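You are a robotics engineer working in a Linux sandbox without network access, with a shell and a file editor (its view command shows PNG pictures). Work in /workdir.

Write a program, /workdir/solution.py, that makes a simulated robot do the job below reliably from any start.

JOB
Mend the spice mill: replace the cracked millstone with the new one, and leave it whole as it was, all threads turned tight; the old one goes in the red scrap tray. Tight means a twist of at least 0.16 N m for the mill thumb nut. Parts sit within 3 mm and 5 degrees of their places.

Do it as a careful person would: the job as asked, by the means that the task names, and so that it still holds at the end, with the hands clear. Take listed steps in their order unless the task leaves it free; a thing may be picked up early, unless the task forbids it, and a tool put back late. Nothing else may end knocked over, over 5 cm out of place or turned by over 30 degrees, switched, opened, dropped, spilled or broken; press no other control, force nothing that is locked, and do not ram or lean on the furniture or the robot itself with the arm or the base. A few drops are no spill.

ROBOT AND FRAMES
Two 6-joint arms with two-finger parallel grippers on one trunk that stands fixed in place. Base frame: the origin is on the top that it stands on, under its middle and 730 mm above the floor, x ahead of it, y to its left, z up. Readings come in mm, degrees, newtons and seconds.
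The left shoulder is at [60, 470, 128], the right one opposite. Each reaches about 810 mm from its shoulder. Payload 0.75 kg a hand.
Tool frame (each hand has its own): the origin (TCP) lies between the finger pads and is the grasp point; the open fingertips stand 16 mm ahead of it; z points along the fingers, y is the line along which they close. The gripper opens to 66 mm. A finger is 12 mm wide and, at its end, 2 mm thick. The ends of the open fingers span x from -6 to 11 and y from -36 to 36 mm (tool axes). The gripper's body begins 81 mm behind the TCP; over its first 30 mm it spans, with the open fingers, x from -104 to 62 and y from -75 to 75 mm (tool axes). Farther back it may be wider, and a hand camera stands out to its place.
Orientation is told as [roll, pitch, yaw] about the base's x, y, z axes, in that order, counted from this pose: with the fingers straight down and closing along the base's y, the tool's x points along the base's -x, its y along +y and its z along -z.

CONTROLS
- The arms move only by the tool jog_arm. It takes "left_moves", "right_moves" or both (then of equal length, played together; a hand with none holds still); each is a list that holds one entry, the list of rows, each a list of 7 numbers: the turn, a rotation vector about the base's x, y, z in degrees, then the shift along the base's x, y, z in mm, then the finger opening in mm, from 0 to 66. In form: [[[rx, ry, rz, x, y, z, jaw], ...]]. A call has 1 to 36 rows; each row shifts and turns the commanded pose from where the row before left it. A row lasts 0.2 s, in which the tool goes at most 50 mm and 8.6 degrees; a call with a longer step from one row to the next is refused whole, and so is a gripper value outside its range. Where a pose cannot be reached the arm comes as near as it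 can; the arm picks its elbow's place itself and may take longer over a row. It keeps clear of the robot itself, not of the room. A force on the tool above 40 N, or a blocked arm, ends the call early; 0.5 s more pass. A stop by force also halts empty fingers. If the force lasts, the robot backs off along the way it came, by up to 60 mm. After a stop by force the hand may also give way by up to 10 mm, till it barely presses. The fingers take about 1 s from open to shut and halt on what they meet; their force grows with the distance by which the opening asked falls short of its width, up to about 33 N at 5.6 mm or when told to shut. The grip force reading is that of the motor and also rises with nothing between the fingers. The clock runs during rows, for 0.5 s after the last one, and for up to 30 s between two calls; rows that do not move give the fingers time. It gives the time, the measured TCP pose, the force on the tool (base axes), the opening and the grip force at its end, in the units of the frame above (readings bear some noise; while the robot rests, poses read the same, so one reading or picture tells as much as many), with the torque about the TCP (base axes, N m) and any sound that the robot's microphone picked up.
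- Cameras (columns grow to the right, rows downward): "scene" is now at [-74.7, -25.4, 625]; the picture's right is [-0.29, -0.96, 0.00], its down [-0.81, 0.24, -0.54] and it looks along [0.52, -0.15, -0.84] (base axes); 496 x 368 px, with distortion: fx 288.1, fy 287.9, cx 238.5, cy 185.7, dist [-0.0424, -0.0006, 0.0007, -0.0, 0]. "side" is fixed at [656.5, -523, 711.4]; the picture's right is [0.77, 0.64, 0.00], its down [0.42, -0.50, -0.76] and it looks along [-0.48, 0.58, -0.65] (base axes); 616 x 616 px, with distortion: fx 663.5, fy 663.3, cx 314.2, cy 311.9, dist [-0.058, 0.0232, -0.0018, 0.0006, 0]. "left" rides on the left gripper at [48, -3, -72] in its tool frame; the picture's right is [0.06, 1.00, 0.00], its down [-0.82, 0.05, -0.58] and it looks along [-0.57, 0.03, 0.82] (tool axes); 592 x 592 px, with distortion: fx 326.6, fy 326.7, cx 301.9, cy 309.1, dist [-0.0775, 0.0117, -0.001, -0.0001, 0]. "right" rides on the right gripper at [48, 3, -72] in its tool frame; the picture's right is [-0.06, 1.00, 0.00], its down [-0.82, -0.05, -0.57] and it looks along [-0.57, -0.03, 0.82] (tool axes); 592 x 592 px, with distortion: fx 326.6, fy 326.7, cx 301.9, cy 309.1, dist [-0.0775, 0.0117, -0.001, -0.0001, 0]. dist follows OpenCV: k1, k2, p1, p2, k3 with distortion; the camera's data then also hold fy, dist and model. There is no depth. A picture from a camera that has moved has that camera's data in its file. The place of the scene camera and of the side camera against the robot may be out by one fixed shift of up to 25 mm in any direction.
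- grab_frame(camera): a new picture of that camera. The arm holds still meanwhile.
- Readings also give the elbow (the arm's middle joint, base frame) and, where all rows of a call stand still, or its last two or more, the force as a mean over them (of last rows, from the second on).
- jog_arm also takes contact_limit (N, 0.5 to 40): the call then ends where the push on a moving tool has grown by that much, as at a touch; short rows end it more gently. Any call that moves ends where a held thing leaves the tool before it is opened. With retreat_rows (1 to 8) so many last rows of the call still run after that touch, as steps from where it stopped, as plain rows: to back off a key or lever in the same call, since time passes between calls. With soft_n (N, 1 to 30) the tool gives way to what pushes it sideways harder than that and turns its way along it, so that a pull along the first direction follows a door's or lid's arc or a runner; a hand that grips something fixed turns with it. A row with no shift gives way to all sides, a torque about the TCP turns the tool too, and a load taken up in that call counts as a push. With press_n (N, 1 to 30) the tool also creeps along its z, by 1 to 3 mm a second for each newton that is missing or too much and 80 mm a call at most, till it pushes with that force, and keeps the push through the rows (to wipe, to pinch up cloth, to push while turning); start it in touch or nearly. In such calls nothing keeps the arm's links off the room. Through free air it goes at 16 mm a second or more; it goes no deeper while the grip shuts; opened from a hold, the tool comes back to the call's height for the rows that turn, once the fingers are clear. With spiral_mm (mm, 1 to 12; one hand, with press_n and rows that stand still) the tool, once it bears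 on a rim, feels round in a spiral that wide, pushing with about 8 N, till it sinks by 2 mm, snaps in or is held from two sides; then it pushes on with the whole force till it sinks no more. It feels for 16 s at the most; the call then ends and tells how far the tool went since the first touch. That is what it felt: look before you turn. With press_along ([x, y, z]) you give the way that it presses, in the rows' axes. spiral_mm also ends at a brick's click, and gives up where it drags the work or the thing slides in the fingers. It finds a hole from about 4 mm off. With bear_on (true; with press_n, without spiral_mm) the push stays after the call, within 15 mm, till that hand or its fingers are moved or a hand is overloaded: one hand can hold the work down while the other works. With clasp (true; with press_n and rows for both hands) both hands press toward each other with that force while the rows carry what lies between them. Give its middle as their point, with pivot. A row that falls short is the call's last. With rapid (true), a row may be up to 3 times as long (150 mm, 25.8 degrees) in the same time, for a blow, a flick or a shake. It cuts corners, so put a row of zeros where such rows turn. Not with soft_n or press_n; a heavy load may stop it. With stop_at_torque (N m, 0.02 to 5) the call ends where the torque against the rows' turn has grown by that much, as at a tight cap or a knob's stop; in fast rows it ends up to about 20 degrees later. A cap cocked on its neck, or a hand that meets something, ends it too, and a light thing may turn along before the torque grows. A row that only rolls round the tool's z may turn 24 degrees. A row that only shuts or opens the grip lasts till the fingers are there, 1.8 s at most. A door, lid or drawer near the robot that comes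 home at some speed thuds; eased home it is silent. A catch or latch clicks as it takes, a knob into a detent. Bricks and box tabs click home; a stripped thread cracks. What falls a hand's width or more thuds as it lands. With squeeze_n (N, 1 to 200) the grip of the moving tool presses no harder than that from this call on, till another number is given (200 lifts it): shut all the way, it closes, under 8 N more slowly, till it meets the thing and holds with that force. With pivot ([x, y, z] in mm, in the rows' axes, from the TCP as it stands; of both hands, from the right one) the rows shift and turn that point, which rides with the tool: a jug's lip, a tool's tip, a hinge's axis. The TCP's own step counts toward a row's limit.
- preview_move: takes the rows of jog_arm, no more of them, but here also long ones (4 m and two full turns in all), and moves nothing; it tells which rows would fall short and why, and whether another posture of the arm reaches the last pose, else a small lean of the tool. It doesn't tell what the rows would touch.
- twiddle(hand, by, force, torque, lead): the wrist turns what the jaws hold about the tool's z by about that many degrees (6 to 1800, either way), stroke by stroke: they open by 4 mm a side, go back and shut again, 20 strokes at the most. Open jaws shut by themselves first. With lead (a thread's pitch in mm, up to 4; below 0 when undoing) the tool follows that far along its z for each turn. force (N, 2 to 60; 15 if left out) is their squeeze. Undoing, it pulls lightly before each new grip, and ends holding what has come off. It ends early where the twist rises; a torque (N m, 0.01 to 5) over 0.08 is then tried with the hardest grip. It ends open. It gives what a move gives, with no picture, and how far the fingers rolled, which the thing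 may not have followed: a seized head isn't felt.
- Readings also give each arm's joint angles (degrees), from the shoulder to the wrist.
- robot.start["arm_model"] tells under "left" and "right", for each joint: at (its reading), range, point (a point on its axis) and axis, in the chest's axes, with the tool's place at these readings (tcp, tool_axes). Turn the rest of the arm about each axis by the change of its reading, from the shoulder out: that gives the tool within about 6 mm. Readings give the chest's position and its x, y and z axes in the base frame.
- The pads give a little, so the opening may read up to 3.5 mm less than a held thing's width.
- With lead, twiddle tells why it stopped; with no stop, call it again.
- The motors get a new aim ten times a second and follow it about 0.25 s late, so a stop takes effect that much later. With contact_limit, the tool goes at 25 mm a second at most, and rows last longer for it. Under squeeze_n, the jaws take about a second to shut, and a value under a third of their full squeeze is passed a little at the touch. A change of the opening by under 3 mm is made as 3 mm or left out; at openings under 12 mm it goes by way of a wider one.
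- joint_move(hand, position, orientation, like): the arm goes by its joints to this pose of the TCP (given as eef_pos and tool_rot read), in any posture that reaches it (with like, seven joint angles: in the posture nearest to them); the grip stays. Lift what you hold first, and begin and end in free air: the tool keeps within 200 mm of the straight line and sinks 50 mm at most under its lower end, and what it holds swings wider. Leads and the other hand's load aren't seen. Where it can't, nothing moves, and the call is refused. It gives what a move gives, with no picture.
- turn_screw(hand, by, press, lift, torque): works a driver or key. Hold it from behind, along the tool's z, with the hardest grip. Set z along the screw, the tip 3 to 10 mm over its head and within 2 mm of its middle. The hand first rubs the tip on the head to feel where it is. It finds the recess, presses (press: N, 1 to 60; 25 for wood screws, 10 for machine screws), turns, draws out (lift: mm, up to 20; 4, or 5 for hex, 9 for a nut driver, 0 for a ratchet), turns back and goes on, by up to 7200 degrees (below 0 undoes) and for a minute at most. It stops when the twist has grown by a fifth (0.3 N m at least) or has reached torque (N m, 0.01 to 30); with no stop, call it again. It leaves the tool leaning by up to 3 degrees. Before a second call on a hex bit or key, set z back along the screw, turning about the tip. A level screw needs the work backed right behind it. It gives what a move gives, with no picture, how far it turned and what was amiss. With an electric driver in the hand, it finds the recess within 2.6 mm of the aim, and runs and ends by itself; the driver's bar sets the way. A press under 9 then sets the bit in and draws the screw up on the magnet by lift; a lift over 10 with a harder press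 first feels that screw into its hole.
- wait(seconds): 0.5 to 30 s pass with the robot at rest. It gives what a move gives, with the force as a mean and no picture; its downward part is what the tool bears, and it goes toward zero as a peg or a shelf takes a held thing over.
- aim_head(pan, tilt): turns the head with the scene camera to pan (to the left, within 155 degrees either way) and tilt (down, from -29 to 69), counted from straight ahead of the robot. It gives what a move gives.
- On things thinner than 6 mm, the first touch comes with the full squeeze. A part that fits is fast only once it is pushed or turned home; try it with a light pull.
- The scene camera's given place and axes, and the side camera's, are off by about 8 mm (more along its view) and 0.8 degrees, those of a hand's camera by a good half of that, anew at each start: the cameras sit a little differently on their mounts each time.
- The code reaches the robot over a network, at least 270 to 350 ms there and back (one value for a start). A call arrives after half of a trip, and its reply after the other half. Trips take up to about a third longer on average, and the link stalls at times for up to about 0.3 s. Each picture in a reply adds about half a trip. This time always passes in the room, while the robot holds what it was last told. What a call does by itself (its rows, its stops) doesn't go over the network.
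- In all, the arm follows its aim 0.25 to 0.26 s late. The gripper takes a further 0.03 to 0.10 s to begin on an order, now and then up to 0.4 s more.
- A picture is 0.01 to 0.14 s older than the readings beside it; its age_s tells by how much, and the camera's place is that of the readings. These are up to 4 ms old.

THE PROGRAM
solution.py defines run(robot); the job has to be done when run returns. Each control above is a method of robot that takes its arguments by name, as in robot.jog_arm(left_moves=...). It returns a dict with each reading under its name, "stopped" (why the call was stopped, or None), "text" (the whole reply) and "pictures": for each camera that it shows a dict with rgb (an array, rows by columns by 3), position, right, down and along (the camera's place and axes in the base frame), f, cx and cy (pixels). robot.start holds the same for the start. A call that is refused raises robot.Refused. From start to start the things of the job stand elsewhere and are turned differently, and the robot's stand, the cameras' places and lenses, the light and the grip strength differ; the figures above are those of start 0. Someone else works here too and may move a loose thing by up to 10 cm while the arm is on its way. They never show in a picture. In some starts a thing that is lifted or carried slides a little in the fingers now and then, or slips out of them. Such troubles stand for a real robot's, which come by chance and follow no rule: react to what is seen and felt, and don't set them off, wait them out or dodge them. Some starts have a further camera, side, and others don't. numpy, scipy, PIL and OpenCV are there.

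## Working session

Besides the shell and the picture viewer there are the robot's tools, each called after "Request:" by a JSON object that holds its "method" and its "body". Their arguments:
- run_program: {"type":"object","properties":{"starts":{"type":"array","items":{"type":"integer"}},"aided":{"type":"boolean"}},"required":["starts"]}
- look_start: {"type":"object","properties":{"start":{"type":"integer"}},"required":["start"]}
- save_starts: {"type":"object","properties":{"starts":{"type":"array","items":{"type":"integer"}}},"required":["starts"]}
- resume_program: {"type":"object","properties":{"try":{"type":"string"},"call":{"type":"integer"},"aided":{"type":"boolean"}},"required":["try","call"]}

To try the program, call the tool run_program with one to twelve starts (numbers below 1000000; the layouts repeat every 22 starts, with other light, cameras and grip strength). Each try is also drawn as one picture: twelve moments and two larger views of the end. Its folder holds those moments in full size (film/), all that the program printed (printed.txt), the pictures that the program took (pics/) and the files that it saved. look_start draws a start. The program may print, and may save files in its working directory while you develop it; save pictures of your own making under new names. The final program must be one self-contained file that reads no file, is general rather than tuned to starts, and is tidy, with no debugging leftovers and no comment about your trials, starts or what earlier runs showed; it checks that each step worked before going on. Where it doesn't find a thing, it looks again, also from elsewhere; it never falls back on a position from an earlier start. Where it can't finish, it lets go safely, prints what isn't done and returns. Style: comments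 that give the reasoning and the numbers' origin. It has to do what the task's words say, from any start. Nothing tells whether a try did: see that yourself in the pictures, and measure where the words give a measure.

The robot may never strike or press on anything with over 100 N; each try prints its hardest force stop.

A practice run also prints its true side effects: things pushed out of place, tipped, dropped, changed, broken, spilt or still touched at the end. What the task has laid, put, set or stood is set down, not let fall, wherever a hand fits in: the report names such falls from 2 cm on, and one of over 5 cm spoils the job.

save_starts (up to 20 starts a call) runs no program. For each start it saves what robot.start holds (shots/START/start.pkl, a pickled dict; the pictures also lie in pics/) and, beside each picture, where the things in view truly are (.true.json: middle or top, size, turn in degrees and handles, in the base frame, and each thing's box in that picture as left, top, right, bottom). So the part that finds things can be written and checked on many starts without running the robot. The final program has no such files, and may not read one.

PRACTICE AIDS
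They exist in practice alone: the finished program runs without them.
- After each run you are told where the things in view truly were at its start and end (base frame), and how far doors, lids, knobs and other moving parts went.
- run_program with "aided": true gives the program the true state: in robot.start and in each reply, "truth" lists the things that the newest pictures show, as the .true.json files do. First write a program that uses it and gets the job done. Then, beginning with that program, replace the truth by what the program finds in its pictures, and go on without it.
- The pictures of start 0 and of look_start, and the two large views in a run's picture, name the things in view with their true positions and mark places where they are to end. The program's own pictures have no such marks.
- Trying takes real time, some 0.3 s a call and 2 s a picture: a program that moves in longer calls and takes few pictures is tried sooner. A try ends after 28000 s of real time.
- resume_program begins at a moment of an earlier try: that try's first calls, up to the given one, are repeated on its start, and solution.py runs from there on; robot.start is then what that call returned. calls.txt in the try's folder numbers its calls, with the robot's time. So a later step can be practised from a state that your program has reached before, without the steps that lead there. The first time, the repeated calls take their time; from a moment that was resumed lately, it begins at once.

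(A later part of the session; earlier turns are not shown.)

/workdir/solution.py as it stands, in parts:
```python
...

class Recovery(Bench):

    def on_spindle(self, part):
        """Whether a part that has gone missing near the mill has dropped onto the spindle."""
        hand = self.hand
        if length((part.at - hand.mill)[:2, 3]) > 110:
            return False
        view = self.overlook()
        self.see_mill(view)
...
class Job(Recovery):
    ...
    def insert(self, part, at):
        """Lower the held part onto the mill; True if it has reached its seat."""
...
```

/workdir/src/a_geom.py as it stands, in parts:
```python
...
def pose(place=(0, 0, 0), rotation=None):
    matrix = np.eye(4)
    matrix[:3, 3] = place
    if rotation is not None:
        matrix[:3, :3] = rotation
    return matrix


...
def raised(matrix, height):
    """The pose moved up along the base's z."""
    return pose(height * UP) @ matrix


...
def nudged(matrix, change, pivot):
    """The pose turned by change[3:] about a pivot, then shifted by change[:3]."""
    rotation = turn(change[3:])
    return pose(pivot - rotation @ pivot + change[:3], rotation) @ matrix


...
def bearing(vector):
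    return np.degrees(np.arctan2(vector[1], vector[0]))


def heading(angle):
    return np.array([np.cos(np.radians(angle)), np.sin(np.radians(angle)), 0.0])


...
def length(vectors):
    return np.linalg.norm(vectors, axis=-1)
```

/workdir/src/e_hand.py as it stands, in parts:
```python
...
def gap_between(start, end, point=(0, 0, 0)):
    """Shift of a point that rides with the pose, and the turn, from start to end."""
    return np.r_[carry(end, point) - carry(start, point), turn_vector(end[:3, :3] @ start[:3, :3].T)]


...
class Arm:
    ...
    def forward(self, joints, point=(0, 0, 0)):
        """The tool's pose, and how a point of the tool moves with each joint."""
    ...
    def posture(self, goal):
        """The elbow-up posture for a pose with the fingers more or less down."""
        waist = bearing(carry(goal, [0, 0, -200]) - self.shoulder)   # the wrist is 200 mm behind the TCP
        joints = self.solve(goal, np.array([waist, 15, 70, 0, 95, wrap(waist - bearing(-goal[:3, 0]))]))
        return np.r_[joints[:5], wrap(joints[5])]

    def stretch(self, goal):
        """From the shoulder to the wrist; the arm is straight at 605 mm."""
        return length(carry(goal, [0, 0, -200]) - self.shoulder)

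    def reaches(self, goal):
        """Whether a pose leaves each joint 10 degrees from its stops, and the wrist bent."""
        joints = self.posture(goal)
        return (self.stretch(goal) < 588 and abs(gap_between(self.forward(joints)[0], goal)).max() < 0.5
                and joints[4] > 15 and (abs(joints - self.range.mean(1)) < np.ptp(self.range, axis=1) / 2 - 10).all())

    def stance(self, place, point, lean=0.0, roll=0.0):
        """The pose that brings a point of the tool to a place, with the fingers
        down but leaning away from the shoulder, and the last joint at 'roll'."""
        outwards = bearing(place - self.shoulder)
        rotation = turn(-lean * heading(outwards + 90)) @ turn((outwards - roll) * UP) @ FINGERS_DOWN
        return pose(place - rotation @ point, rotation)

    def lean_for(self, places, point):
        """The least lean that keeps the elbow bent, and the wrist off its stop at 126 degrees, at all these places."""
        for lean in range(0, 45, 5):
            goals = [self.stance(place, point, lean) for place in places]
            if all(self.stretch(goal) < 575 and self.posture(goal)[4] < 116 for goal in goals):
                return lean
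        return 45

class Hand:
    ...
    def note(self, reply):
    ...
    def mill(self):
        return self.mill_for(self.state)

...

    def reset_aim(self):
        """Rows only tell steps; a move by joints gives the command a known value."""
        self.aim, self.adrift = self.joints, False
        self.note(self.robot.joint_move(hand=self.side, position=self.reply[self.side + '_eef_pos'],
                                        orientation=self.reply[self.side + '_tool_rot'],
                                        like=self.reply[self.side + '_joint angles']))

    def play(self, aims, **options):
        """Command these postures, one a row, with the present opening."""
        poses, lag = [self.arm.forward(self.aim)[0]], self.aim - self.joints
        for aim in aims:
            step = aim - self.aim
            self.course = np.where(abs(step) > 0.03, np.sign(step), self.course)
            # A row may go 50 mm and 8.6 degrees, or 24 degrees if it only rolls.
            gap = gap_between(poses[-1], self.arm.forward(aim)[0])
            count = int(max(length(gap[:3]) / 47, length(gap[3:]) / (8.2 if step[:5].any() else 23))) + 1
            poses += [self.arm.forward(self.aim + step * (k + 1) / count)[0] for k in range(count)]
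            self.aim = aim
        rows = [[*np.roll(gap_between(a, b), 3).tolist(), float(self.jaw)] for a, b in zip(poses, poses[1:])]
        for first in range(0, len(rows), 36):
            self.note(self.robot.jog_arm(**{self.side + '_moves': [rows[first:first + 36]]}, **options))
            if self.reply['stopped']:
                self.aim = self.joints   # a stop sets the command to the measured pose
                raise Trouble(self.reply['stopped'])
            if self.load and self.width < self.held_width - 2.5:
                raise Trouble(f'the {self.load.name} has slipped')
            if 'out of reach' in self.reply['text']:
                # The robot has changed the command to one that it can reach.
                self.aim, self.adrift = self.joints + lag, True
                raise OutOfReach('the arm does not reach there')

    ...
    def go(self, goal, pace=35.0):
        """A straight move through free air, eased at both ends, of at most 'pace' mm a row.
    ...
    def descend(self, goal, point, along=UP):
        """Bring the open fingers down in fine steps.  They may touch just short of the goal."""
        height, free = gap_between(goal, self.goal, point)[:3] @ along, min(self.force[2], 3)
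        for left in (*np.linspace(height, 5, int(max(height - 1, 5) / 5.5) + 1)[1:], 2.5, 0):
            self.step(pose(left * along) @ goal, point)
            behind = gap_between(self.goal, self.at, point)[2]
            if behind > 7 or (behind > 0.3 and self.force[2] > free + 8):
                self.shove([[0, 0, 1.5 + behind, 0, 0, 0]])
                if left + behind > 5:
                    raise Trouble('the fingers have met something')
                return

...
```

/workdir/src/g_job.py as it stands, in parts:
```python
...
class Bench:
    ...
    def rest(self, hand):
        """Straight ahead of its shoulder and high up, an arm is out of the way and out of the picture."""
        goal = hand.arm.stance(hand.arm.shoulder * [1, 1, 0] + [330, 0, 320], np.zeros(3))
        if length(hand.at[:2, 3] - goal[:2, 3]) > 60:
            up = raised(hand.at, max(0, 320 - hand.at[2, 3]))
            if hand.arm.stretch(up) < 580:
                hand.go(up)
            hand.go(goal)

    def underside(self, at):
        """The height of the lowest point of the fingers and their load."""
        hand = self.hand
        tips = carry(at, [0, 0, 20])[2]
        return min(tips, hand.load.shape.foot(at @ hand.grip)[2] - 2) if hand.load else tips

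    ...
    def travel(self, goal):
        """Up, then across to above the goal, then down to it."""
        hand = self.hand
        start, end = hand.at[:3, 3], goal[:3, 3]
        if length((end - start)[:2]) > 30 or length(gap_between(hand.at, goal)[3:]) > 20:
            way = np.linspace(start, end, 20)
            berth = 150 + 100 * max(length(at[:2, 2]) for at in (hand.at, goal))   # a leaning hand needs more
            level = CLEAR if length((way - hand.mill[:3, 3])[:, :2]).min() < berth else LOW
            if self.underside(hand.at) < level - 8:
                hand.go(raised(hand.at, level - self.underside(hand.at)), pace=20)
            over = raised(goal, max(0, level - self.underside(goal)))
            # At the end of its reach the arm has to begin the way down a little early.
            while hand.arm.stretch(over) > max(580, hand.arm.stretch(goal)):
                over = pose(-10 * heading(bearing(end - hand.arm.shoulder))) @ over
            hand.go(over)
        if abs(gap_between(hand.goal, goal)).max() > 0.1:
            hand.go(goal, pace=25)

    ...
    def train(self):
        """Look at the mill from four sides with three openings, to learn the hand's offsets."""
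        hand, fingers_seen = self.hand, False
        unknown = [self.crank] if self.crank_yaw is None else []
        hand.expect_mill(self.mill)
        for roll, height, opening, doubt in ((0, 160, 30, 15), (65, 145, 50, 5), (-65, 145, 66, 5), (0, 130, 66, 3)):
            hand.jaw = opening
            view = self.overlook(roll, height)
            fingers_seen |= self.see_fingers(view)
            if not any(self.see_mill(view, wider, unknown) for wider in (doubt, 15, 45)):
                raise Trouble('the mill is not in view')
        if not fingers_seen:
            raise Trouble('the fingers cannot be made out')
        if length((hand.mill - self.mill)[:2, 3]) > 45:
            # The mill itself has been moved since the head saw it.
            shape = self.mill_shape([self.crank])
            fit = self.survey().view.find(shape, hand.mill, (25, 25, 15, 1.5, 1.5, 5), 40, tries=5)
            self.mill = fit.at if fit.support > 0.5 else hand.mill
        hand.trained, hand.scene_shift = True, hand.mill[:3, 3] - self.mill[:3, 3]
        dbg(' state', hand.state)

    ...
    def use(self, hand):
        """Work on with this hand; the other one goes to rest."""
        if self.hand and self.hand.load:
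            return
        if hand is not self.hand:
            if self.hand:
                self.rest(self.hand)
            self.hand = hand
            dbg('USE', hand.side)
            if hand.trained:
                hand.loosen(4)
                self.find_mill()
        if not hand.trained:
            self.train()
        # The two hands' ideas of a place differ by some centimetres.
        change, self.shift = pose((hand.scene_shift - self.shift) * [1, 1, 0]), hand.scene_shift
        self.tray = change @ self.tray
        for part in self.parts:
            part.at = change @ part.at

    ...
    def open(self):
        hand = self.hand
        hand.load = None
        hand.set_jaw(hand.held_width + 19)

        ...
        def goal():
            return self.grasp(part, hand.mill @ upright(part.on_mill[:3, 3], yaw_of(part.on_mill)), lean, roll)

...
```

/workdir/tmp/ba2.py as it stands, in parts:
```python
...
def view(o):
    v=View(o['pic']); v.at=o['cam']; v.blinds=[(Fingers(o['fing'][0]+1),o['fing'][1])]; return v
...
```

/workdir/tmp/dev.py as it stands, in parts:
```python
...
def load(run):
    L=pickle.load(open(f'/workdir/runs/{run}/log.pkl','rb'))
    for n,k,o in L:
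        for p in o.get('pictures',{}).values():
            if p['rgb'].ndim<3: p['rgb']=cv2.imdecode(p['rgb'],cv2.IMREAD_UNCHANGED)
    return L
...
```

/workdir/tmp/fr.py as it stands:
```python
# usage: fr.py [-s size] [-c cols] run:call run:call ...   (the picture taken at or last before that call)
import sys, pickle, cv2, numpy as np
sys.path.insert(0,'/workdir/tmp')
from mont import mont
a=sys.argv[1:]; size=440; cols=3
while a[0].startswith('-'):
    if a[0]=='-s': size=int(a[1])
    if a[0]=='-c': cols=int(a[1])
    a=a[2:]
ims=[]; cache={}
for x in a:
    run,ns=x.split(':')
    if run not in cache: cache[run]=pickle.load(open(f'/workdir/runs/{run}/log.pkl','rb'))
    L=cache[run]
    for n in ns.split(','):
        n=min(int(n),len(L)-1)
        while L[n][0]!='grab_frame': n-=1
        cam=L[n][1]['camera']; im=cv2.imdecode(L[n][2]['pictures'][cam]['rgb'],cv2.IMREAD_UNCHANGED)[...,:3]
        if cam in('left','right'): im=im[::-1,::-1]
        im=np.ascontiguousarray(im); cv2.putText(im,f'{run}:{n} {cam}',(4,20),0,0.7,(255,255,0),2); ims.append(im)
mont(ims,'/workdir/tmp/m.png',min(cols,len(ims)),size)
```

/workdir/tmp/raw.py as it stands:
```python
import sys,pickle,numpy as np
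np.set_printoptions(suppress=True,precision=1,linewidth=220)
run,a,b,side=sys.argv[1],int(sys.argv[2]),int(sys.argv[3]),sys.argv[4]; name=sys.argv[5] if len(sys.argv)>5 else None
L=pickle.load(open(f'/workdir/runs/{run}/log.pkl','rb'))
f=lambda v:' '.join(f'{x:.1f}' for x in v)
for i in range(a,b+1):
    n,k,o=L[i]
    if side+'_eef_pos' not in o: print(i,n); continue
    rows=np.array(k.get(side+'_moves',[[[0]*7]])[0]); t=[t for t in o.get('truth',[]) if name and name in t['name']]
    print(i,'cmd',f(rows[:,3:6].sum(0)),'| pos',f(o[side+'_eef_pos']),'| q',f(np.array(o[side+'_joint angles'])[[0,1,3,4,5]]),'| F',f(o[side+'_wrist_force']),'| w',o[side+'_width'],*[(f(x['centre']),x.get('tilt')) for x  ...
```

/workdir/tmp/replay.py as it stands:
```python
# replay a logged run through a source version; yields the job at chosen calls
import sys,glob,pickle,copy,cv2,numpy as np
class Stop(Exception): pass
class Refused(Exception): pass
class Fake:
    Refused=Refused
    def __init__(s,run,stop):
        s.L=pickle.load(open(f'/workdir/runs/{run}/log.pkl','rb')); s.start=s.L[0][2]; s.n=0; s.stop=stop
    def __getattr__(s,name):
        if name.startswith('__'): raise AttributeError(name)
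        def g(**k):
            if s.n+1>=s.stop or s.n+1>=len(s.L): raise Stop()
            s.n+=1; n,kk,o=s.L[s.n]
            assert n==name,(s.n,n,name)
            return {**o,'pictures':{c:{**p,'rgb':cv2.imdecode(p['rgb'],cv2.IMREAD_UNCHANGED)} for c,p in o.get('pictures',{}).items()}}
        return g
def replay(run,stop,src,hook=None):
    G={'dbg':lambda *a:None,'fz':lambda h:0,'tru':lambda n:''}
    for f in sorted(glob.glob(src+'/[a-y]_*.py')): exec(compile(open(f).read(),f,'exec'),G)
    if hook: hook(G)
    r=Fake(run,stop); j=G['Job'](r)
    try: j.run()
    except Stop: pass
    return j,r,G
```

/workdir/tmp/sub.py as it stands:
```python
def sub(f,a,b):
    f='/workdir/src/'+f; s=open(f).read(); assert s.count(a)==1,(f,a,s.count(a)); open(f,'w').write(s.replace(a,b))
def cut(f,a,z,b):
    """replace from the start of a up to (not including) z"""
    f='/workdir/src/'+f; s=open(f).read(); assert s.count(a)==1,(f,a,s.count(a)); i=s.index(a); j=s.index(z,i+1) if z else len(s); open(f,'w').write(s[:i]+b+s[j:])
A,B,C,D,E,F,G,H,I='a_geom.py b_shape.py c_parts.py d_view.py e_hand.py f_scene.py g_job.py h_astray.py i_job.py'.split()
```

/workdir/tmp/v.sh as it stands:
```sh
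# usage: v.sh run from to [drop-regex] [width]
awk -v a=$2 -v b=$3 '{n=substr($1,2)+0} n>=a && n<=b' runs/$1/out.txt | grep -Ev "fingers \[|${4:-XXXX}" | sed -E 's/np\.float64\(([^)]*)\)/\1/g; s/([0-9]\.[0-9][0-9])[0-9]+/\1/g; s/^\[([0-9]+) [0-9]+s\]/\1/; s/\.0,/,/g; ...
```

```bash
cd /workdir && python3 tmp/fr.py -s 400 -c 4 024_start4:368,381,384,428 024_start2:649,657 024_start1:2620,2623,2200,102 024_start0:654,658
```

```text
(no output)
```

View /workdir/tmp/m.png

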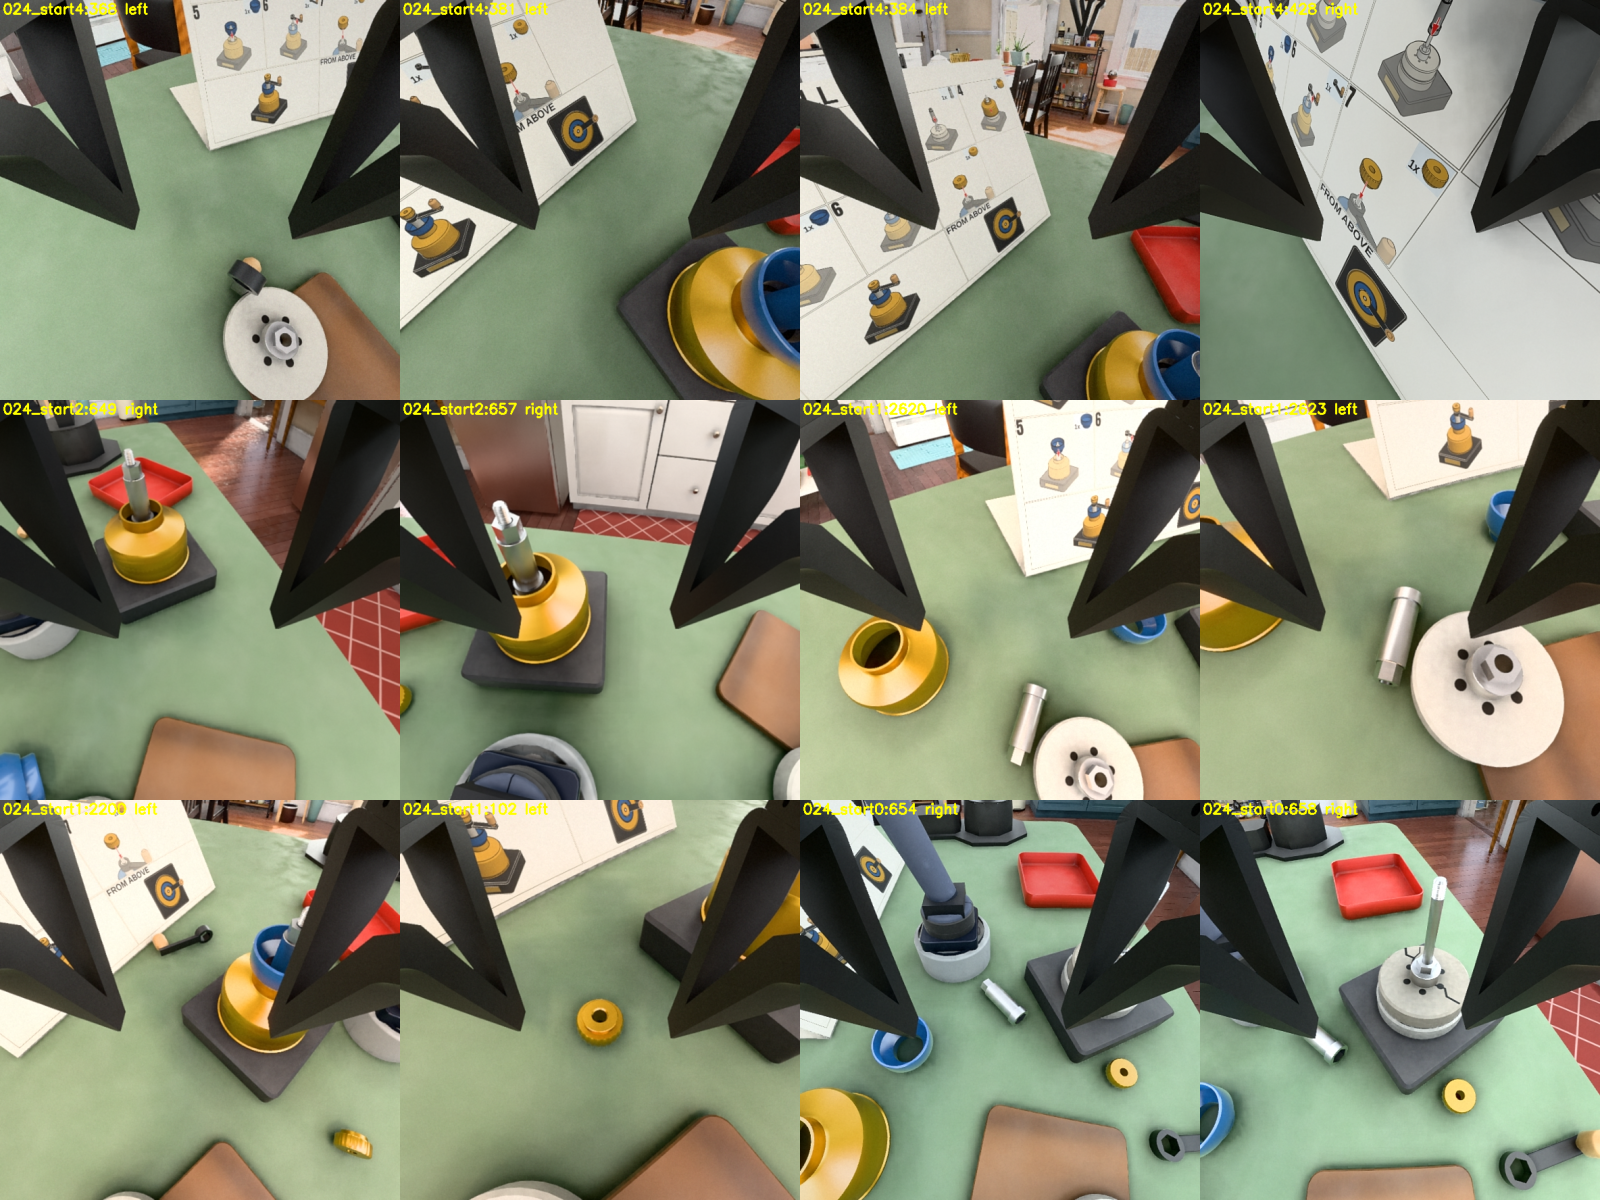

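```bash
cd /workdir && grep -l -E "slipped|not in the hand|leaves|left the" runs/*/out.txt; for r in 021_start5 021_start9 021_start13 019_start5 019_start9 020_start13 018_start9 017_start9; do echo == $r; grep -B7 -A1 -E "STOPPED" runs/$r/out.txt | grep -E "STOPPED|TAKE|PICK|PUT|load|close|TROUBLE" | cut -c1-150 | head -14; done
```

```text
runs/009_start10/out.txt
runs/017_start10/out.txt
runs/018_start9/out.txt
runs/019_start5/out.txt
runs/019_start9/out.txt
runs/021_start13/out.txt
runs/021_start9/out.txt
runs/022_start23/out.txt
runs/022_start31/out.txt
== 021_start5
== 021_start9
[556 934s]  close mill hood [ 1.   0.4 -0.6 -0.1 -0.1  0.1] 45.6 32.9
[561 939s]  load mill hood [ -0.4   1.5 -10.7  -0.3  -0.3  -0.2] 0.86 290 [28.2  0.2 78.3] [-19.3  -0.2] T[222,107,37,-77,0] 6
[561 939s] PUT ON mill hood
[562 946s] STOPPED stopped in row 11 (left hand): the held thing left the tool; the commanded pose is now the measured one
[562 946s] TROUBLE stopped in row 11 (left hand): the held thing left the tool; the commanded pose is now the measured one
[654 1070s]  close mill hopper [-0.8 -0.8 -0.6 -0.3  0.1 -0.2] 57.3 12.5
[659 1074s]  load mill hopper [ 0.1 -0.3 -0.4 -1.   0.   2.9] 0.73 198 [ 9.2  0.1 35.8] [-14.2   0.1] T[116,122,33,-85,0] 3
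[659 1074s] PUT ON mill hopper
[660 1079s] STOPPED stopped in row 11 (left hand): the held thing left the tool; the commanded pose is now the measured one
[660 1079s] TROUBLE stopped in row 11 (left hand): the held thing left the tool; the commanded pose is now the measured one
== 021_start13
[480 800s]  close drive sleeve [-0.7 -0.1 -0.7 -0.   0.2 -0.3] 18.9 32.6
[485 805s]  load drive sleeve [ 0.  -0.2  0.1 -0.  -0.1 -0.4] 0.86 182 [ 5.3 -0.2 54. ] [-4.8  0.2] T[201,-261,48,43,0] 1
[485 805s] PUT ON drive sleeve
[486 808s] STOPPED stopped in row 6 (right hand): the held thing left the tool; the commanded pose is now the measured one
[486 808s] TROUBLE stopped in row 6 (right hand): the held thing left the tool; the commanded pose is now the measured one
== 019_start5
[353 629s]  close cracked millstone [-0.1  0.3 -1.2 -0.2  0.3  0. ] 25.5 32.8
[360 639s] STOPPED stopped in row 4 (left hand): the held thing left the tool; the commanded pose is now the measured one
[360 639s] TROUBLE stopped in row 4 (left hand): the held thing left the tool; the commanded pose is now the measured one
== 019_start9
[399 700s] TROUBLE the tray is not under the hand
[400 700s]  load cracked millstone [-0.  -0.1 -0.1 -0.1  0.1 -0.1] 0.88 292 [ 0.4 -0.1 47.8] [0.3 0. ] T[397,-477,290,-167,1] 1
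[405 710s] STOPPED stopped in row 18 (right hand): the held thing left the tool; the commanded pose is now the measured one
[405 710s] TROUBLE stopped in row 18 (right hand): the held thing left the tool; the commanded pose is now the measured one
== 020_start13
== 018_start9
== 017_start9
[115 250s] STOPPED stopped in row 1 (right hand): the force on the tool passed its limit at 42 N (the readings are from after the stop); the commanded
```

```bash
cd /workdir && for r in 018_start9 022_start23 022_start31 017_start10; do echo == $r; grep -B4 -A2 -E "slipped|not in the hand|leaves|left the" runs/$r/out.txt | cut -c1-170 | head -14; done; echo; for r in 021_start9 021_start13 019_start5 019_start9; do echo == $r; grep -E " load " runs/$r/out.txt | sed -E 's/ +/ /g' | awk '{print}' | cut -c1-140 | head -0; done; sh tmp/v.sh 021_start9 545 600 "rise|approach|lower|again" 150 | head -30;  sh tmp/v.sh 019_start5 345 380 "approach|lower|again" 150 | head -24
```

```text
== 018_start9
[799 1240s]  rise 6.0 [-4.3  2.2 -1.5 -0.3  0.3  0.4] [ 0  0 -3]
[800 1241s]  rise 10.0 [-3.1  1.4 -0.3 -0.2  0.3  0.4] [ 0  1 -2]
[801 1242s]  rise 15 [-1.2  0.8 -0.3  0.2 -0.   0. ] [-1  0 -3]
[802 1242s]  load mill crank [ 2.7 -1.4  0.2 -1.3 -1.5  2.2] 0.42 158 [ 1.4  5.4 17.4] [0.4 2.1] T[275,-203,34,53,0]
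[802 1242s] TROUBLE the mill crank is not in the hand
[803 1244s]  rise 3.0 [-0.3 -0.2 -0.2 -0.   0.  -0. ] [ 1  1 -3]
[804 1245s]  rise 6.0 [-0.5 -0.5 -0.9 -0.   0.1 -0. ] [ 1  1 -3]
--
[806 1248s]  SEATED? mill crank False [-0.4 -0.3 -0.2] 5.53 0.42
[806 1248s] PUT ON mill crank
[813 1264s]  approach [-0.5 -0.2  0.1 -0.  -0.   0. ]
[814 1264s]  load mill crank [-2.6 -1.7  0.  -0.6  2.2  2. ] 0.47 158 [ 1.1  5.4 17.7] [0.4 2.4] T[155,-72,188,-73,1]
[814 1264s] TROUBLE the mill crank is not in the hand
[816 1268s]  rise 3.0 [ 0.1  0.6  1.1  0.1  0.  -0.1] [-2 -5 -3]
== 022_start23
[286 581s]  rise 22.0 [-0.3  0.4  0.5 -0.1  0.1 -0. ] [ 2 -6 -6]
[287 583s]  rise 33.0 [-0.2  0.9 -2.8  0.4  0.3  0. ] [ 1 -3 -6]
[288 584s]  rise 44.0 [-0.   0.5 -1.5  0.  -0.1  0.1] [ 1 -5 -8]
[289 586s]  rise 55.0 [ 0.1  0.7  0.2  0.  -0.1  0.2] [ 1 -4 -6]
[290 588s] STOPPED stopped in row 3 (left hand): the held thing left the tool; the commanded pose is now the measured one
[290 588s] TROUBLE stopped in row 3 (left hand): the held thing left the tool; the commanded pose is now the measured one
[293 592s]  rise 3.0 [ 0.   0.6 -0.7  0.2  0.   0. ] [ 0  0 -1]
[294 593s]  rise 6.0 [-0.3  0.7 -2.2  0.3  0.1  0.1] [ 0  0 -2]
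== 022_start31
[102 259s]  mill [-0.3  0.4 -0.2 -0.  -0.  -0.2] 0.72 803 T[153,-42,82,-83,0]
[102 259s]  part mill crank [138.7 -38.2 140.5] [-0.4  0.4  0.2  4.3 -0.1  1.4] 0.85 172 T[158,-75,156,-82,6]
[107 266s]  close mill crank [ 0.3 -0.6 -0.6 -0.1  0.1  0.1] 25.1 32.6
[108 267s]  rise 3.0 [ 0.1 -0.8 -2.7 -0.6  0.   0.1] [ 0 -2 -3]
[109 269s] TROUBLE the mill crank has slipped
[110 269s]  load mill crank [ -0.8   0.8  -0.1  -0.3   3.9 -15.1] 0.89 94 [ 3.7 -0.1 19.1] [-6.6  0.5] T[149,-75,160,-97,6] 5
[111 272s]  rise 3.0 [ 0.  -1.  -1.8 -0.2  0.  -0. ] [ 1  2 -4]
== 017_start10
[241 435s]  rise 137.2 [-0.7 -0.3 -0.7  0.1  0.   0.3] [-1 -4 -4]
[242 435s]  load mill hood [ 0.2  0.8  0.4  0.5 -0.2  4.3] 0.85 299 [ 7.3 -0.2 70.5] [-4.6  0.2] T[170,-23,205,-91,0]
[243 435s]  spot [ 375. -460.    0.] 80.0 130.83 523.59
[243 435s] SET DOWN mill hood [ 375. -460.    0.]
[244 438s] STOPPED stopped in row 1 (right hand): the held thing left the tool; the commanded pose is now the measured one
[244 438s] k (most recent call last):
  File "solution.py", line 1421, in run
--
    self.play(aims, **options)
    ~~~~~~~~~^^^^^^^^^^^^^^^^^
  File "solution.py", line 680, in play
    raise Halted(self.reply['stopped'])
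<run_path>.Halted: stopped in row 1 (right hand): the held thing left the tool; the commanded pose is now the measured one


== 021_start9
== 021_start13
== 019_start5
== 019_start9
550 part hood [221.7 101.9 .9] [1.3 -.4 .1 0 -.2 0] .88 302 T[223,104,34,-75,0]
556 close mill hood [1 .4 -.6 -.1 -.1 .1] 45.6 32.9
561 load hood [-.4 1.5 -10.7 -.3 -.3 -.2] .86 290 [28.2 .2 78.3] [-19.3 -.2] T[222,107,37,-77,0] 6
561 PUT ON mill hood
562 STOPPED stopped in row 11 (left hand): the held thing left the tool; the commanded pose is now the measured one
562 TROUBLE stopped in row 11 (left hand): the held thing left the tool; the commanded pose is now the measured one
571 part hood [222.8 143.6 3.5] [.9 37.8 .5 .2 .3 -1.2] .96 300 T[225,145,34,-111,0]
571 PICK UP mill hood 20
577 part hood [224.5 142.7 1.1] [1.7 -.9 -2.4 -.1 -.2 -1.6] .88 307 T[225,145,34,-111,0]
583 close mill hood [-.2 .7 -1.8 .2 0 -.2] 46.0 32.9
588 load hood [.4 -.5 0 -.1 -.2 .5] .81 270 [21.3 0 68.1] [-19.3 0] T[224,146,48,-110,0] 1
588 PUT ON mill hood
591 load hood [0 -.1 -.9 -.2 0 -1.1] .8 269 [21.4 -.1 69] [-19.1 .1] T[236,-17,228,-120,0] 1
591 mill [-.4 -.5 .4 .2 .1 -1] .84 423 T[153,-42,82,-83,0]
597 load hood [.1 .1 .1 0 0 -2.9] .79 271 [21.5 0 68.9] [-19.1 .1] T[152,-41,202,-130,1] 1
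597 mill [.6 2.2 .3 -.9 .2 -.1] .82 96 T[153,-42,82,-83,0]
346 mill [1.1 -.6 -.1 .2 -.1 .1] .85 581 T[176,-47,82,97,0]
346 part millstone [166.3 -47.5 51.6] [0 -.3 -.4 0 0 -.2] .86 348 T[176,-48,73,98,0]
353 close cracked millstone [-.1 .3 -1.2 -.2 .3 0] 25.5 32.8
354 rise 3.0 [-.2 1.5 -3.1 .6 .1 -.3] [0 -1 -5]
355 rise 6.0 [-.1 1.7 -4 .9 .1 0] [0 -2 -5]
356 rise 10.0 [0 1.5 -7.2 1 .1 0] [1 -3 -7]
357 rise 15.0 [-.4 1.7 -6.4 1 .3 .1] [1 -2 -5]
358 rise 22.0 [-.2 1.3 -2.2 .3 .2 .1] [0 -2 -7]
359 rise 33.0 [0 1.5 -2 .4 .1 0] [0 -3 -6]
360 STOPPED stopped in row 4 (left hand): the held thing left the tool; the commanded pose is now the measured one
360 TROUBLE stopped in row 4 (left hand): the held thing left the tool; the commanded pose is now the measured one
363 rise 3.0 [-.2 .2 -1.5 .1 -.1 0] [0 1 -2]
364 rise 6.0 [-.1 .1 -1.5 .2 0 -.1] [-1 0 -1]
365 rise 10.0 [-1.2 -1.2 -2.2 -.1 .4 -.1] [0 0 -1]
366 rise 15.0 [0 -.3 -4.2 .2 .3 0] [0 0 -2]
367 rise 20 [.8 .1 -3.1 .2 0 0] [0 0 -2]
370 mill [-1 .4 .1 -.1 0 -.1] .78 432 T[176,-47,82,97,0]
370 part millstone [166.3 -47.2 51.4] [.3 -.5 -.6 -.4 -.4 -1.7] .87 375 T[176,-48,73,96,0]
370 part millstone [160.6 -55.4 157.5] [-5.4 -8.7 -5.5 5.1 2.3 -1.9] .31 367 T[176,-48,73,96,0]
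370 TAKE OFF cracked millstone 15
376 mill [.7 -.4 -.1 .1 0 .1] .89 560 T[176,-47,82,97,0]
376 part millstone [166.3 -47.1 51.6] [-.2 .2 .2 .3 .4 -.1] .88 347 T[176,-48,73,96,0]
```

```bash
cd /workdir && python3 tmp/raw.py 024_start2 914 921 right; python3 - <<'E'
import pickle
L=pickle.load(open('runs/024_start2/log.pkl','rb'))
for i in (917,918,919,920): print(i,L[i][0],[l for l in L[i][2]['text'].split('\n') if 'reach' in l or 'stop' in l])
E
sh tmp/v.sh 024_start4 636 700 "rise|approach|lower|again|^\[[0-9]+ [0-9]+s\]  mill|opened|close" 170 | grep -v "^ " | head -20; python3 tmp/raw.py 024_start4 658 668 left hopper
```

```text
914 cmd -0.1 -0.1 -1.3 | pos 253.9 -270.6 43.9 | q 39.3 27.9 101.6 9.2 99.0 | F -0.7 -1.4 0.1 | w 56.2
915 cmd 0.0 -0.0 -1.3 | pos 253.7 -270.8 42.3 | q 39.3 28.2 101.6 9.2 99.0 | F -0.9 -1.7 0.7 | w 56.2
916 cmd 0.2 0.1 -1.2 | pos 253.4 -271.0 41.3 | q 39.3 28.5 101.6 9.1 99.0 | F -1.1 -1.5 0.0 | w 56.2
917 cmd 0.0 0.0 0.0 | pos 254.3 -271.0 40.5 | q 39.3 28.5 101.6 9.0 98.7 | F 0.4 -0.1 0.5 | w 66.0
918 cmd 1.2 -4.1 277.2 | pos 256.1 -270.4 198.5 | q 38.8 16.0 88.8 11.6 125.2 | F -0.5 -0.1 -1.8 | w 66.0
919 cmd 0.0 0.0 0.0 | pos 256.2 -270.3 197.5 | q 38.8 16.1 88.8 11.6 125.2 | F 0.2 1.4 1.8 | w 66.0
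920 cmd 0.6 -2.9 122.8 | pos 255.8 -270.7 198.0 | q 38.8 16.2 88.8 11.6 125.5 | F -0.6 0.0 -0.1 | w 66.0
921 cmd 0.0 0.0 0.0 | pos 256.0 -270.6 197.0 | q 38.8 16.4 88.8 11.6 125.5 | F 1.4 0.6 0.8 | w 66.0
917 jog_arm []
918 jog_arm ['right hand out of reach, approached as far as the arm can: row 8 (row 8: joint 5 at its end (1 is at the shoulder); short by 23.0 mm and 0.0 degrees)']
919 joint_move []
920 jog_arm ['right hand out of reach, approached as far as the arm can: row 1 (row 1: joint 5 at its end (1 is at the shoulder); short by 4.0 mm and 0.0 degrees)']
636 DROP mill hopper 122.09
636 TROUBLE let go on purpose
644 anyhow mill hopper [(104, 169, 0, 179, .83, .73), (115, 64, 6, 98, .61, .41), (103, 168, -14, 46, .58, .38), (104, 168, -14, 45, .57, .38)] T[107,169,18,143,180]
646 anyhow mill hopper [(104, 169, 0, 179, .74, .58), (104, 169, 0, 179, .76, .59), (104, 169, 0, 179, .75, .59), (106, 175, -4, 17, .55, .35)] T[107,169,18,143,180]
646 handy mill hopper 179.01 0 True 0
649 spot left [350 335 0] 60.98 1333.39
649 easiest (121.71, (340, -40.0))
649 PICK UP mill hopper [-63.6 23.3 110.9 -26.9 78.4 -30.2]
656 part hopper [105 167.5 36.4] [1.1 -.9 -.1 -1.1 .3 -1.2] .72 187 T[107,169,18,143,180]
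664 TROUBLE the fingers have met something
674 anyhow mill hopper [(104, 169, -1, 178, .81, .67), (116, 61, -5, 99, .68, .4), (103, 169, -14, 50, .56, .39), (103, 169, -14, 49, .57, .39)] T[107,169,18,143,180]
676 anyhow mill hopper [(104, 169, 0, 179, .72, .58), (104, 169, -1, 179, .75, .58), (104, 169, 0, 179, .74, .58), (104, 171, -17, 9, .52, .33)] T[107,169,18,143,180]
676 handy mill hopper 179.11 1 True 0
679 spot left [350 335 0] 60.98 1333.39
679 easiest (123.25, (200, -40.0))
679 PICK UP mill hopper [-103.7 19.3 118.1 34.4 71.2 36.5]
686 part hopper [104.1 168.2 36.4] [.3 0 .1 -.3 .2 1.5] .72 189 T[107,169,18,143,180]
694 TROUBLE the fingers have met something
658 cmd -3.8 1.8 -4.3 | pos 136.0 159.6 39.3 | q 61.5 22.8 105.8 24.3 83.9 | F -0.2 -0.6 2.0 | w 66.0 ('107.0 169.0 18.0', 180)
659 cmd -3.3 1.3 -4.0 | pos 133.3 160.3 35.8 | q 61.8 22.9 106.5 24.4 83.1 | F -0.3 -1.3 1.0 | w 66.0 ('107.0 169.0 18.0', 180)
660 cmd -3.6 1.6 -4.3 | pos 128.3 162.3 30.8 | q 62.2 22.9 107.7 24.7 81.8 | F 0.1 -0.7 1.5 | w 66.0 ('107.0 169.0 18.0', 180)
661 cmd -2.7 1.2 -3.9 | pos 126.0 163.7 27.7 | q 62.4 23.1 108.4 25.0 81.1 | F 0.1 -0.4 0.8 | w 66.0 ('107.0 169.0 18.0', 180)
662 cmd -3.2 1.1 -4.4 | pos 123.1 164.8 22.6 | q 62.7 23.3 109.1 25.2 80.0 | F 0.4 -0.2 1.8 | w 66.0 ('107.0 169.0 18.0', 180)
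663 cmd -3.4 1.1 -3.9 | pos 121.6 165.1 21.1 | q 62.9 23.5 109.4 25.4 79.7 | F 4.4 -3.1 9.6 | w 66.0 ('107.0 169.0 18.0', 180)
664 cmd 0.0 -0.0 3.7 | pos 121.6 165.1 21.1 | q 62.9 23.5 109.4 25.4 79.7 | F 5.3 -3.5 5.9 | w 66.0 ('107.0 169.0 18.0', 180)
665 cmd 0.0 0.0 0.0 | pos 121.5 165.2 21.1 | q 62.9 23.5 109.4 25.4 79.7 | F 3.3 -4.0 5.2 | w 66.0 ('107.0 169.0 18.0', 180)
666 cmd -0.0 0.0 3.0 | pos 120.5 165.5 21.3 | q 63.0 23.4 109.5 25.5 79.8 | F 1.4 -2.1 2.5 | w 66.0 ('107.0 169.0 18.0', 180)
667 cmd 1.5 0.1 4.4 | pos 119.4 167.2 21.8 | q 63.0 23.4 109.6 25.5 80.2 | F 1.8 -1.1 -2.1 | w 66.0 ('107.0 169.0 18.0', 180)
668 cmd 1.0 -0.8 6.7 | pos 119.5 168.3 27.9 | q 62.8 22.5 109.6 25.4 81.1 | F 0.5 -1.0 -1.7 | w 66.0 ('107.0 169.0 18.0', 180)
```

```bash
cd /workdir && cat > tmp/grab.py <<'E'
# replay a run with its own solution.py; dump the state at each see_anyhow / on_spindle look
import sys,pickle,os,time,numpy as np
sys.path.insert(0,'/workdir/tmp')
from replay import Fake,Stop
run=sys.argv[1]; G={}
exec(compile(open(f'/workdir/runs/{run}/solution.py').read(),'s','exec'),G)
G.update(dbg=lambda *a:None,fz=lambda h:0,tru=lambda n:'')
r=Fake(run,int(sys.argv[2])); out=[]
def truth():
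    T={}
    for n,k,o in r.L[:r.n+1]: T.update({t['name']:t for t in o.get('truth',[])})
    return T
def state(j,view,part):
    return dict(run=run,n=r.n,pic=r.L[r.n][2]['pictures'][j.hand.side],at=view.at,blind=(view.blinds[0][0].half*2,view.blinds[0][1]),side=j.hand.side,state=j.hand.state.copy(),
        tray=j.tray,parts={p.name:(p.at,p.on_mill) for p in j.parts},fitted=[p.name for p in j.fitted],leaflet=j.leaflet,inland=j.inland,shift=j.shift,part=part.name,truth=truth(),crank_yaw=j.crank_yaw)
old=G['Recovery'].see_anyhow
def new(j,view,part,place,within,heights):
    s=state(j,view,part); t=time.process_time(); f=old(j,view,part,place,within,heights)
    out.append({**s,'args':(place,within,heights),'old':f and (f.at,f.support,f.score,f.count),'cpu':time.process_time()-t}); return f
G['Recovery'].see_anyhow=new
try: G['main'](r)
except (Stop,Exception) as e: print(run,'ended',r.n,repr(e)[:80])
pickle.dump(out,open(f'/workdir/tmp/any_{run}.pkl','wb')); print(run,len(out),sum(o['cpu'] for o in out))
E
(OMP_NUM_THREADS=1 OPENCV_FOR_THREADS_NUM=1 python3 tmp/grab.py 024_start0 9999; OMP_NUM_THREADS=1 OPENCV_FOR_THREADS_NUM=1 python3 tmp/grab.py 024_start2 9999;  OMP_NUM_THREADS=1 OPENCV_FOR_THREADS_NUM=1 python3 tmp/grab.py 024_start4 9999) > tmp/g1.out 2>&1 &
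OMP_NUM_THREADS=1 OPENCV_FOR_THREADS_NUM=1 python3 tmp/grab.py 024_start1 9999 > tmp/g2.out 2>&1 &
sleep 1; cp -r src tmp/src_v4; python3 - <<'E'
import pickle,numpy as np
# where does the simulated time go: motion or computing?
for run in ('024_start0','024_start4'):
    L=pickle.load(open(f'/workdir/runs/{run}/log.pkl','rb')); last=0; mv=0; tot=0; big=[]
    for i,(n,k,o) in enumerate(L):
        if 'clock' not in o: continue
        d=o['clock']-last; last=o['clock']
        rows=len((k.get('left_moves') or k.get('right_moves') or [[]])[0]); mv+=rows*.2+.5
        if d-rows*.2>4: big.append(round(d-rows*.2))
    print(run,last,'motion',round(mv),'big gaps',sum(big),big)
E
```

```text
024_start0 1669.0 motion 979 big gaps 405 [6, 7, 4, 4, 4, 4, 5, 5, 5, 4, 5, 4, 5, 6, 7, 31, 10, 6, 18, 9, 12, 9, 4, 16, 9, 10, 16, 10, 17, 13, 18, 9, 12, 6, 6, 26, 31, 10, 12, 10]
024_start4 3226.1 motion 1539 big gaps 1246 [8, 7, 5, 5, 5, 5, 4, 5, 21, 5, 20, 21, 20, 20, 31, 14, 15, 11, 5, 15, 11, 12, 14, 14, 15, 13, 10, 20, 7, 12, 11, 21, 19, 31, 31, 13, 7, 31, 9, 11, 11, 5, 31, 15, 14, 14, 19, 22, 24, 31, 31, 10, 7, 31, 10, 10, 14, 19, 17, 18, 31, 16, 18, 18, 31, 7, 17, 11, 18, 8, 15, 8, 14, 8, 14, 9, 16, 9, 7, 9, 8, 8, 13, 9, 8, 9]
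```

```bash
cd /workdir && cat > tmp/e6.py <<'E'
exec(open('tmp/sub.py').read())
sub(G,"""hand.trained, hand.scene_shift = True, hand.mill[:3, 3] - self.mill[:3, 3]""",
      """hand.trained, hand.scene_shift = True, (hand.mill - self.mill)[:3, 3] * [1, 1, 0]""")
sub(G,"pose((hand.scene_shift - self.shift) * [1, 1, 0]), hand.scene_shift","pose(hand.scene_shift - self.shift), hand.scene_shift")
cut(E,"    def reset_aim(self):","    def play(self",'''    def reset_aim(self):
        """Rows only tell steps; a move by joints gives the command a known value."""
        joints, self.adrift = self.joints, False
        try:
            self.note(self.robot.joint_move(hand=self.side, position=self.reply[self.side + '_eef_pos'],
                                            orientation=self.reply[self.side + '_tool_rot'],
                                            like=self.reply[self.side + '_joint angles']))
            self.aim = joints
        except self.robot.Refused:
            self.adrift = True   # close to the robot's body it finds no way; the estimate has to do

''')
cut(E,"    def reaches(self, goal):","    def stance(",'''    def reaches(self, goal):
        """Whether a pose leaves each joint 10 degrees from its stops and the wrist bent.
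        With the elbow folded beyond 150 degrees, the gripper comes near the upper arm."""
        joints = self.posture(goal)
        return (self.stretch(goal) < 588 and abs(gap_between(self.forward(joints)[0], goal)).max() < 0.5
                and joints[2] < 150 and joints[4] > 15
                and (abs(joints - self.range.mean(1)) < np.ptp(self.range, axis=1) / 2 - 10).all())

    def above(self, goal, height):
        """The pose raised, and changed as far as that needs: drawn in at the end of the
        arm's reach, and with the fingers tipped outwards where the wrist nears its stop."""
        at, outwards = raised(goal, height), bearing(goal[:3, 3] - self.shoulder)
        for _ in range(20 if height else 0):
            if self.stretch(at) > max(580, self.stretch(goal)):
                at = pose(-10 * heading(outwards)) @ at
            elif self.posture(at)[4] > 120:
                at = nudged(at, np.r_[0, 0, 0, -4 * heading(outwards + 90)], at[:3, 3])
        return at

''')
sub(G,"""            up = raised(hand.at, max(0, 320 - hand.at[2, 3]))
            if hand.arm.stretch(up) < 580:
                hand.go(up)
            hand.go(goal)""","""            hand.go(hand.arm.above(hand.at, max(0, 320 - hand.at[2, 3])))
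            hand.go(goal)""")
sub(G,"""                hand.go(raised(hand.at, level - self.underside(hand.at)), pace=20)
            over = raised(goal, max(0, level - self.underside(goal)))
            # At the end of its reach the arm has to begin the way down a little early.
            while hand.arm.stretch(over) > max(580, hand.arm.stretch(goal)):
                over = pose(-10 * heading(bearing(end - hand.arm.shoulder))) @ over
            hand.go(over)""","""                hand.go(hand.arm.above(hand.at, level - self.underside(hand.at)), pace=20)
            hand.go(hand.arm.above(goal, max(0, level - self.underside(goal))))""")
sub(E,'''        """Bring the open fingers down in fine steps.  They may touch just short of the goal."""''',
      '''        """Bring the open fingers down in fine steps.  They may touch just short of
        the goal, and leaning ones, which are less well placed, a little sooner."""''')
sub(E,"if left + behind > 5:","if left + behind > 5 + 8 * length(along[:2]):")
E
python3 tmp/e6.py; sleep 240; cat tmp/g1.out tmp/g2.out
```

```text
(no output)
```

```bash
cd /workdir && sleep 420; cat tmp/g1.out tmp/g2.out; cat tmp/anyp.py | head -40
```

```text
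Trouble: let go on purpose
Trouble: the mill thumb nut is not in its place
Trouble: the fingers have met something
Trouble: the fingers have met something
Trouble: the fingers have met something
Trouble: the fingers have met something
Trouble: the mill thumb nut is not in its place
Trouble: the mill thumb nut is not in its place
Trouble: the mill crank is not in its place
Trouble: let go on purpose
Trouble: let go on purpose
Trouble: let go on purpose
Trouble: let go on purpose
Trouble: the drive sleeve has moved
024_start0 ended 748 Stop()
024_start0 21 222.70745682800003
Trouble: let go on purpose
Trouble: the mill thumb nut did not touch down
Trouble: the mill thumb nut did not touch down
Trouble: the mill thumb nut did not touch down
Trouble: the mill thumb nut did not touch down
Trouble: the mill thumb nut did not touch down
Trouble: the mill thumb nut did not touch down
Trouble: the mill thumb nut did not touch down
Trouble: let go on purpose
Trouble: the mill crank did not touch down
Trouble: the mill crank did not touch down
Trouble: the mill crank did not touch down
Trouble: the mill crank did not touch down
Trouble: the mill crank did not touch down
Trouble: the mill crank did not touch down
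Trouble: the mill crank did not touch down
Trouble: let go on purpose
Trouble: the mill hopper has moved
Trouble: the mill hopper did not touch down
Trouble: the mill hopper did not touch down
Trouble: the mill hopper did not touch down
Trouble: the mill hopper did not touch down
Trouble: the mill hopper did not touch down
Trouble: the mill hopper did not touch down
Trouble: the arm does not reach there
Trouble: the arm does not reach there
Trouble: the arm does not reach there
Trouble: the arm does not reach there
Trouble: the arm does not reach there
Trouble: the arm does not reach there
Trouble: the arm does not reach there
Trouble: the arm does not reach there
Trouble: the arm does not reach there
Trouble: the arm does not reach there
Trouble: the arm does not reach there
Trouble: the arm does not reach there
Trouble: the arm does not reach there
Trouble: the arm does not reach there
Trouble: the arm does not reach there
Trouble: the arm does not reach there
024_start2 ended 1060 OutOfReach('the arm does not reach there')
024_start2 14 184.003962712
Trouble: let go on purpose
Trouble: the mill thumb nut cannot be stood up
Trouble: the mill thumb nut cannot be stood up
Trouble: the mill thumb nut cannot be stood up
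Trouble: the mill thumb nut cannot be stood up
Trouble: the mill thumb nut cannot be stood up
Trouble: the mill thumb nut cannot be stood up
Trouble: the mill thumb nut cannot be stood up
Trouble: let go on purpose
Trouble: the mill crank has moved
Trouble: let go on purpose
Trouble: let go on purpose
Trouble: let go on purpose
Trouble: the arm does not reach there
Trouble: the fingers have met something
Trouble: the drive sleeve has moved
Trouble: the fingers have met something
Trouble: the fingers have met something
Trouble: the arm does not reach there
Trouble: the drive sleeve did not touch down
024_start1 107 606.087831947
exec(open('tmp/dev.py').read())
import sys
R=pickle.load(open('tmp/drops.pkl','rb'))
SH={'cracked millstone':(STONE,29,60,[]),'drive sleeve':(SLEEVE,44,60,[(91,0)]),'mill hood':(HOOD,62,None,[(90,0),(137,0),(180,0)]),'mill hopper':(HOPPER,26,None,[(54,0),(90,0),(180,0)]),'mill crank':(CRANK,8.5,360,[(90,90),(90,-90)]),'mill thumb nut':(NUT,9.5,None,[(90,0),(180,0)])}
ORDER=['mill thumb nut','mill crank','mill hopper','mill hood','drive sleeve','cracked millstone']; SEAT=[152.8,140.3,92,33.8,85,52]
def corners(shape): return np.vstack([p for p,_ in shape.edges(np.array([0,0,1e3]))])
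def resting(shape,place,tilt,azimuth,spin):
    rot=turn(tilt*heading(azimuth+90))@turn((azimuth+spin)*UP); P=corners(shape)@rot.T
    return pose(place-[*(P.min(0)+P.max(0))[:2]/2,P[:,2].min()],rot)
def search(v,shape,guesses,within,blinds,hold,tries=8):
    pixel=length(carry(guesses[0],shape.height/2*UP)-v.at[:3,3])/v.focal[0]
    slack=int(np.clip(within/pixel/25,2,5)); t=np.arange(0,within+1e-6,1.4*slack*pixel); t=np.r_[-t[:0:-1],t]
    shifts=np.array([(x,y,0) for x in t for y in t])
    starts=sorted([s for g in guesses for s in v.sweep(shape,g,shifts,blinds,slack,2)],key=lambda s:-s[0])[:tries]
    d=(10,10,8,8,8,8)
    fits=sorted([(v.refine(shape,s,s,d,blinds,(10,5,2.5)),s) for _,s in starts],key=lambda f:-f[0].score)
    fits=[v.settle(shape,f,s,d,hold*UP,blinds) for f,s in fits[:3]]+[f for f,_ in fits[3:]]
    return sorted(fits,key=lambda f:-f.score)
rng=np.random.default_rng(0)
if __name__=='__main__':
  for i,r in enumerate(R):
    if r['run'][-2:] in('24','29') or i%2!=int(sys.argv[1]): continue
    pic={**r['pic'],'rgb':cv2.imdecode(r['pic']['rgb'],-1)}; v=View(pic); v.at=r['cam']; v.at[:3,:3]=squared(v.at[:3,:3]); v.blinds=[(Fingers(66),r['tool'])]
    shape,hold,period,rests=SH[r['name']]; k=ORDER.index(r['name'])
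    blinds=[(Shape([BASE]+[(SH[n][0],pose(z*UP)) for n,z in list(zip(ORDER,SEAT))[k+1:] if 'crank' not in n],163),r['mill'])]
    place=np.array([*r['T'][:2],0.])+[*rng.normal(0,12,2),0]
    G=[resting(shape,place,0,a,0) for a in range(0,period or 1,15)]
    for tilt,spin in rests+([(25,0)] if period!=360 else []): G+=[resting(shape,place,tilt,a,spin) for a in range(0,360 if tilt<180 else 1,15)]
    t0=time.time(); fits=search(v,shape,G,50,blinds,hold,12); f=fits[0]
    P=carry(f.at,corners(shape)); c=(P.min(0)+P.max(0))/2
    alt=[x for x in fits if abs(tilt_of(x.at)-tilt_of(f.at))>25 or length((x.at-f.at)[:3,3])>20]
    ok=abs(tilt_of(f.at)-r['T'][4])<12 and length(c-r['T'][:3])<14
    print('ok ' if ok else 'BAD',i,r['run'][-2:],r['name'][-6:],r['T'][2],r['T'][4],'->',round(tilt_of(f.at)),(c-r['T'][:3]).round().astype(int),'sup %.2f sc %.2f'%(f.support,f.score),f.count,'alt',alt and '%.2f %d'%(alt[0].score,tilt_of(alt[0].at)),'%.0fs'%(time.time()-t0),flush=True)
```

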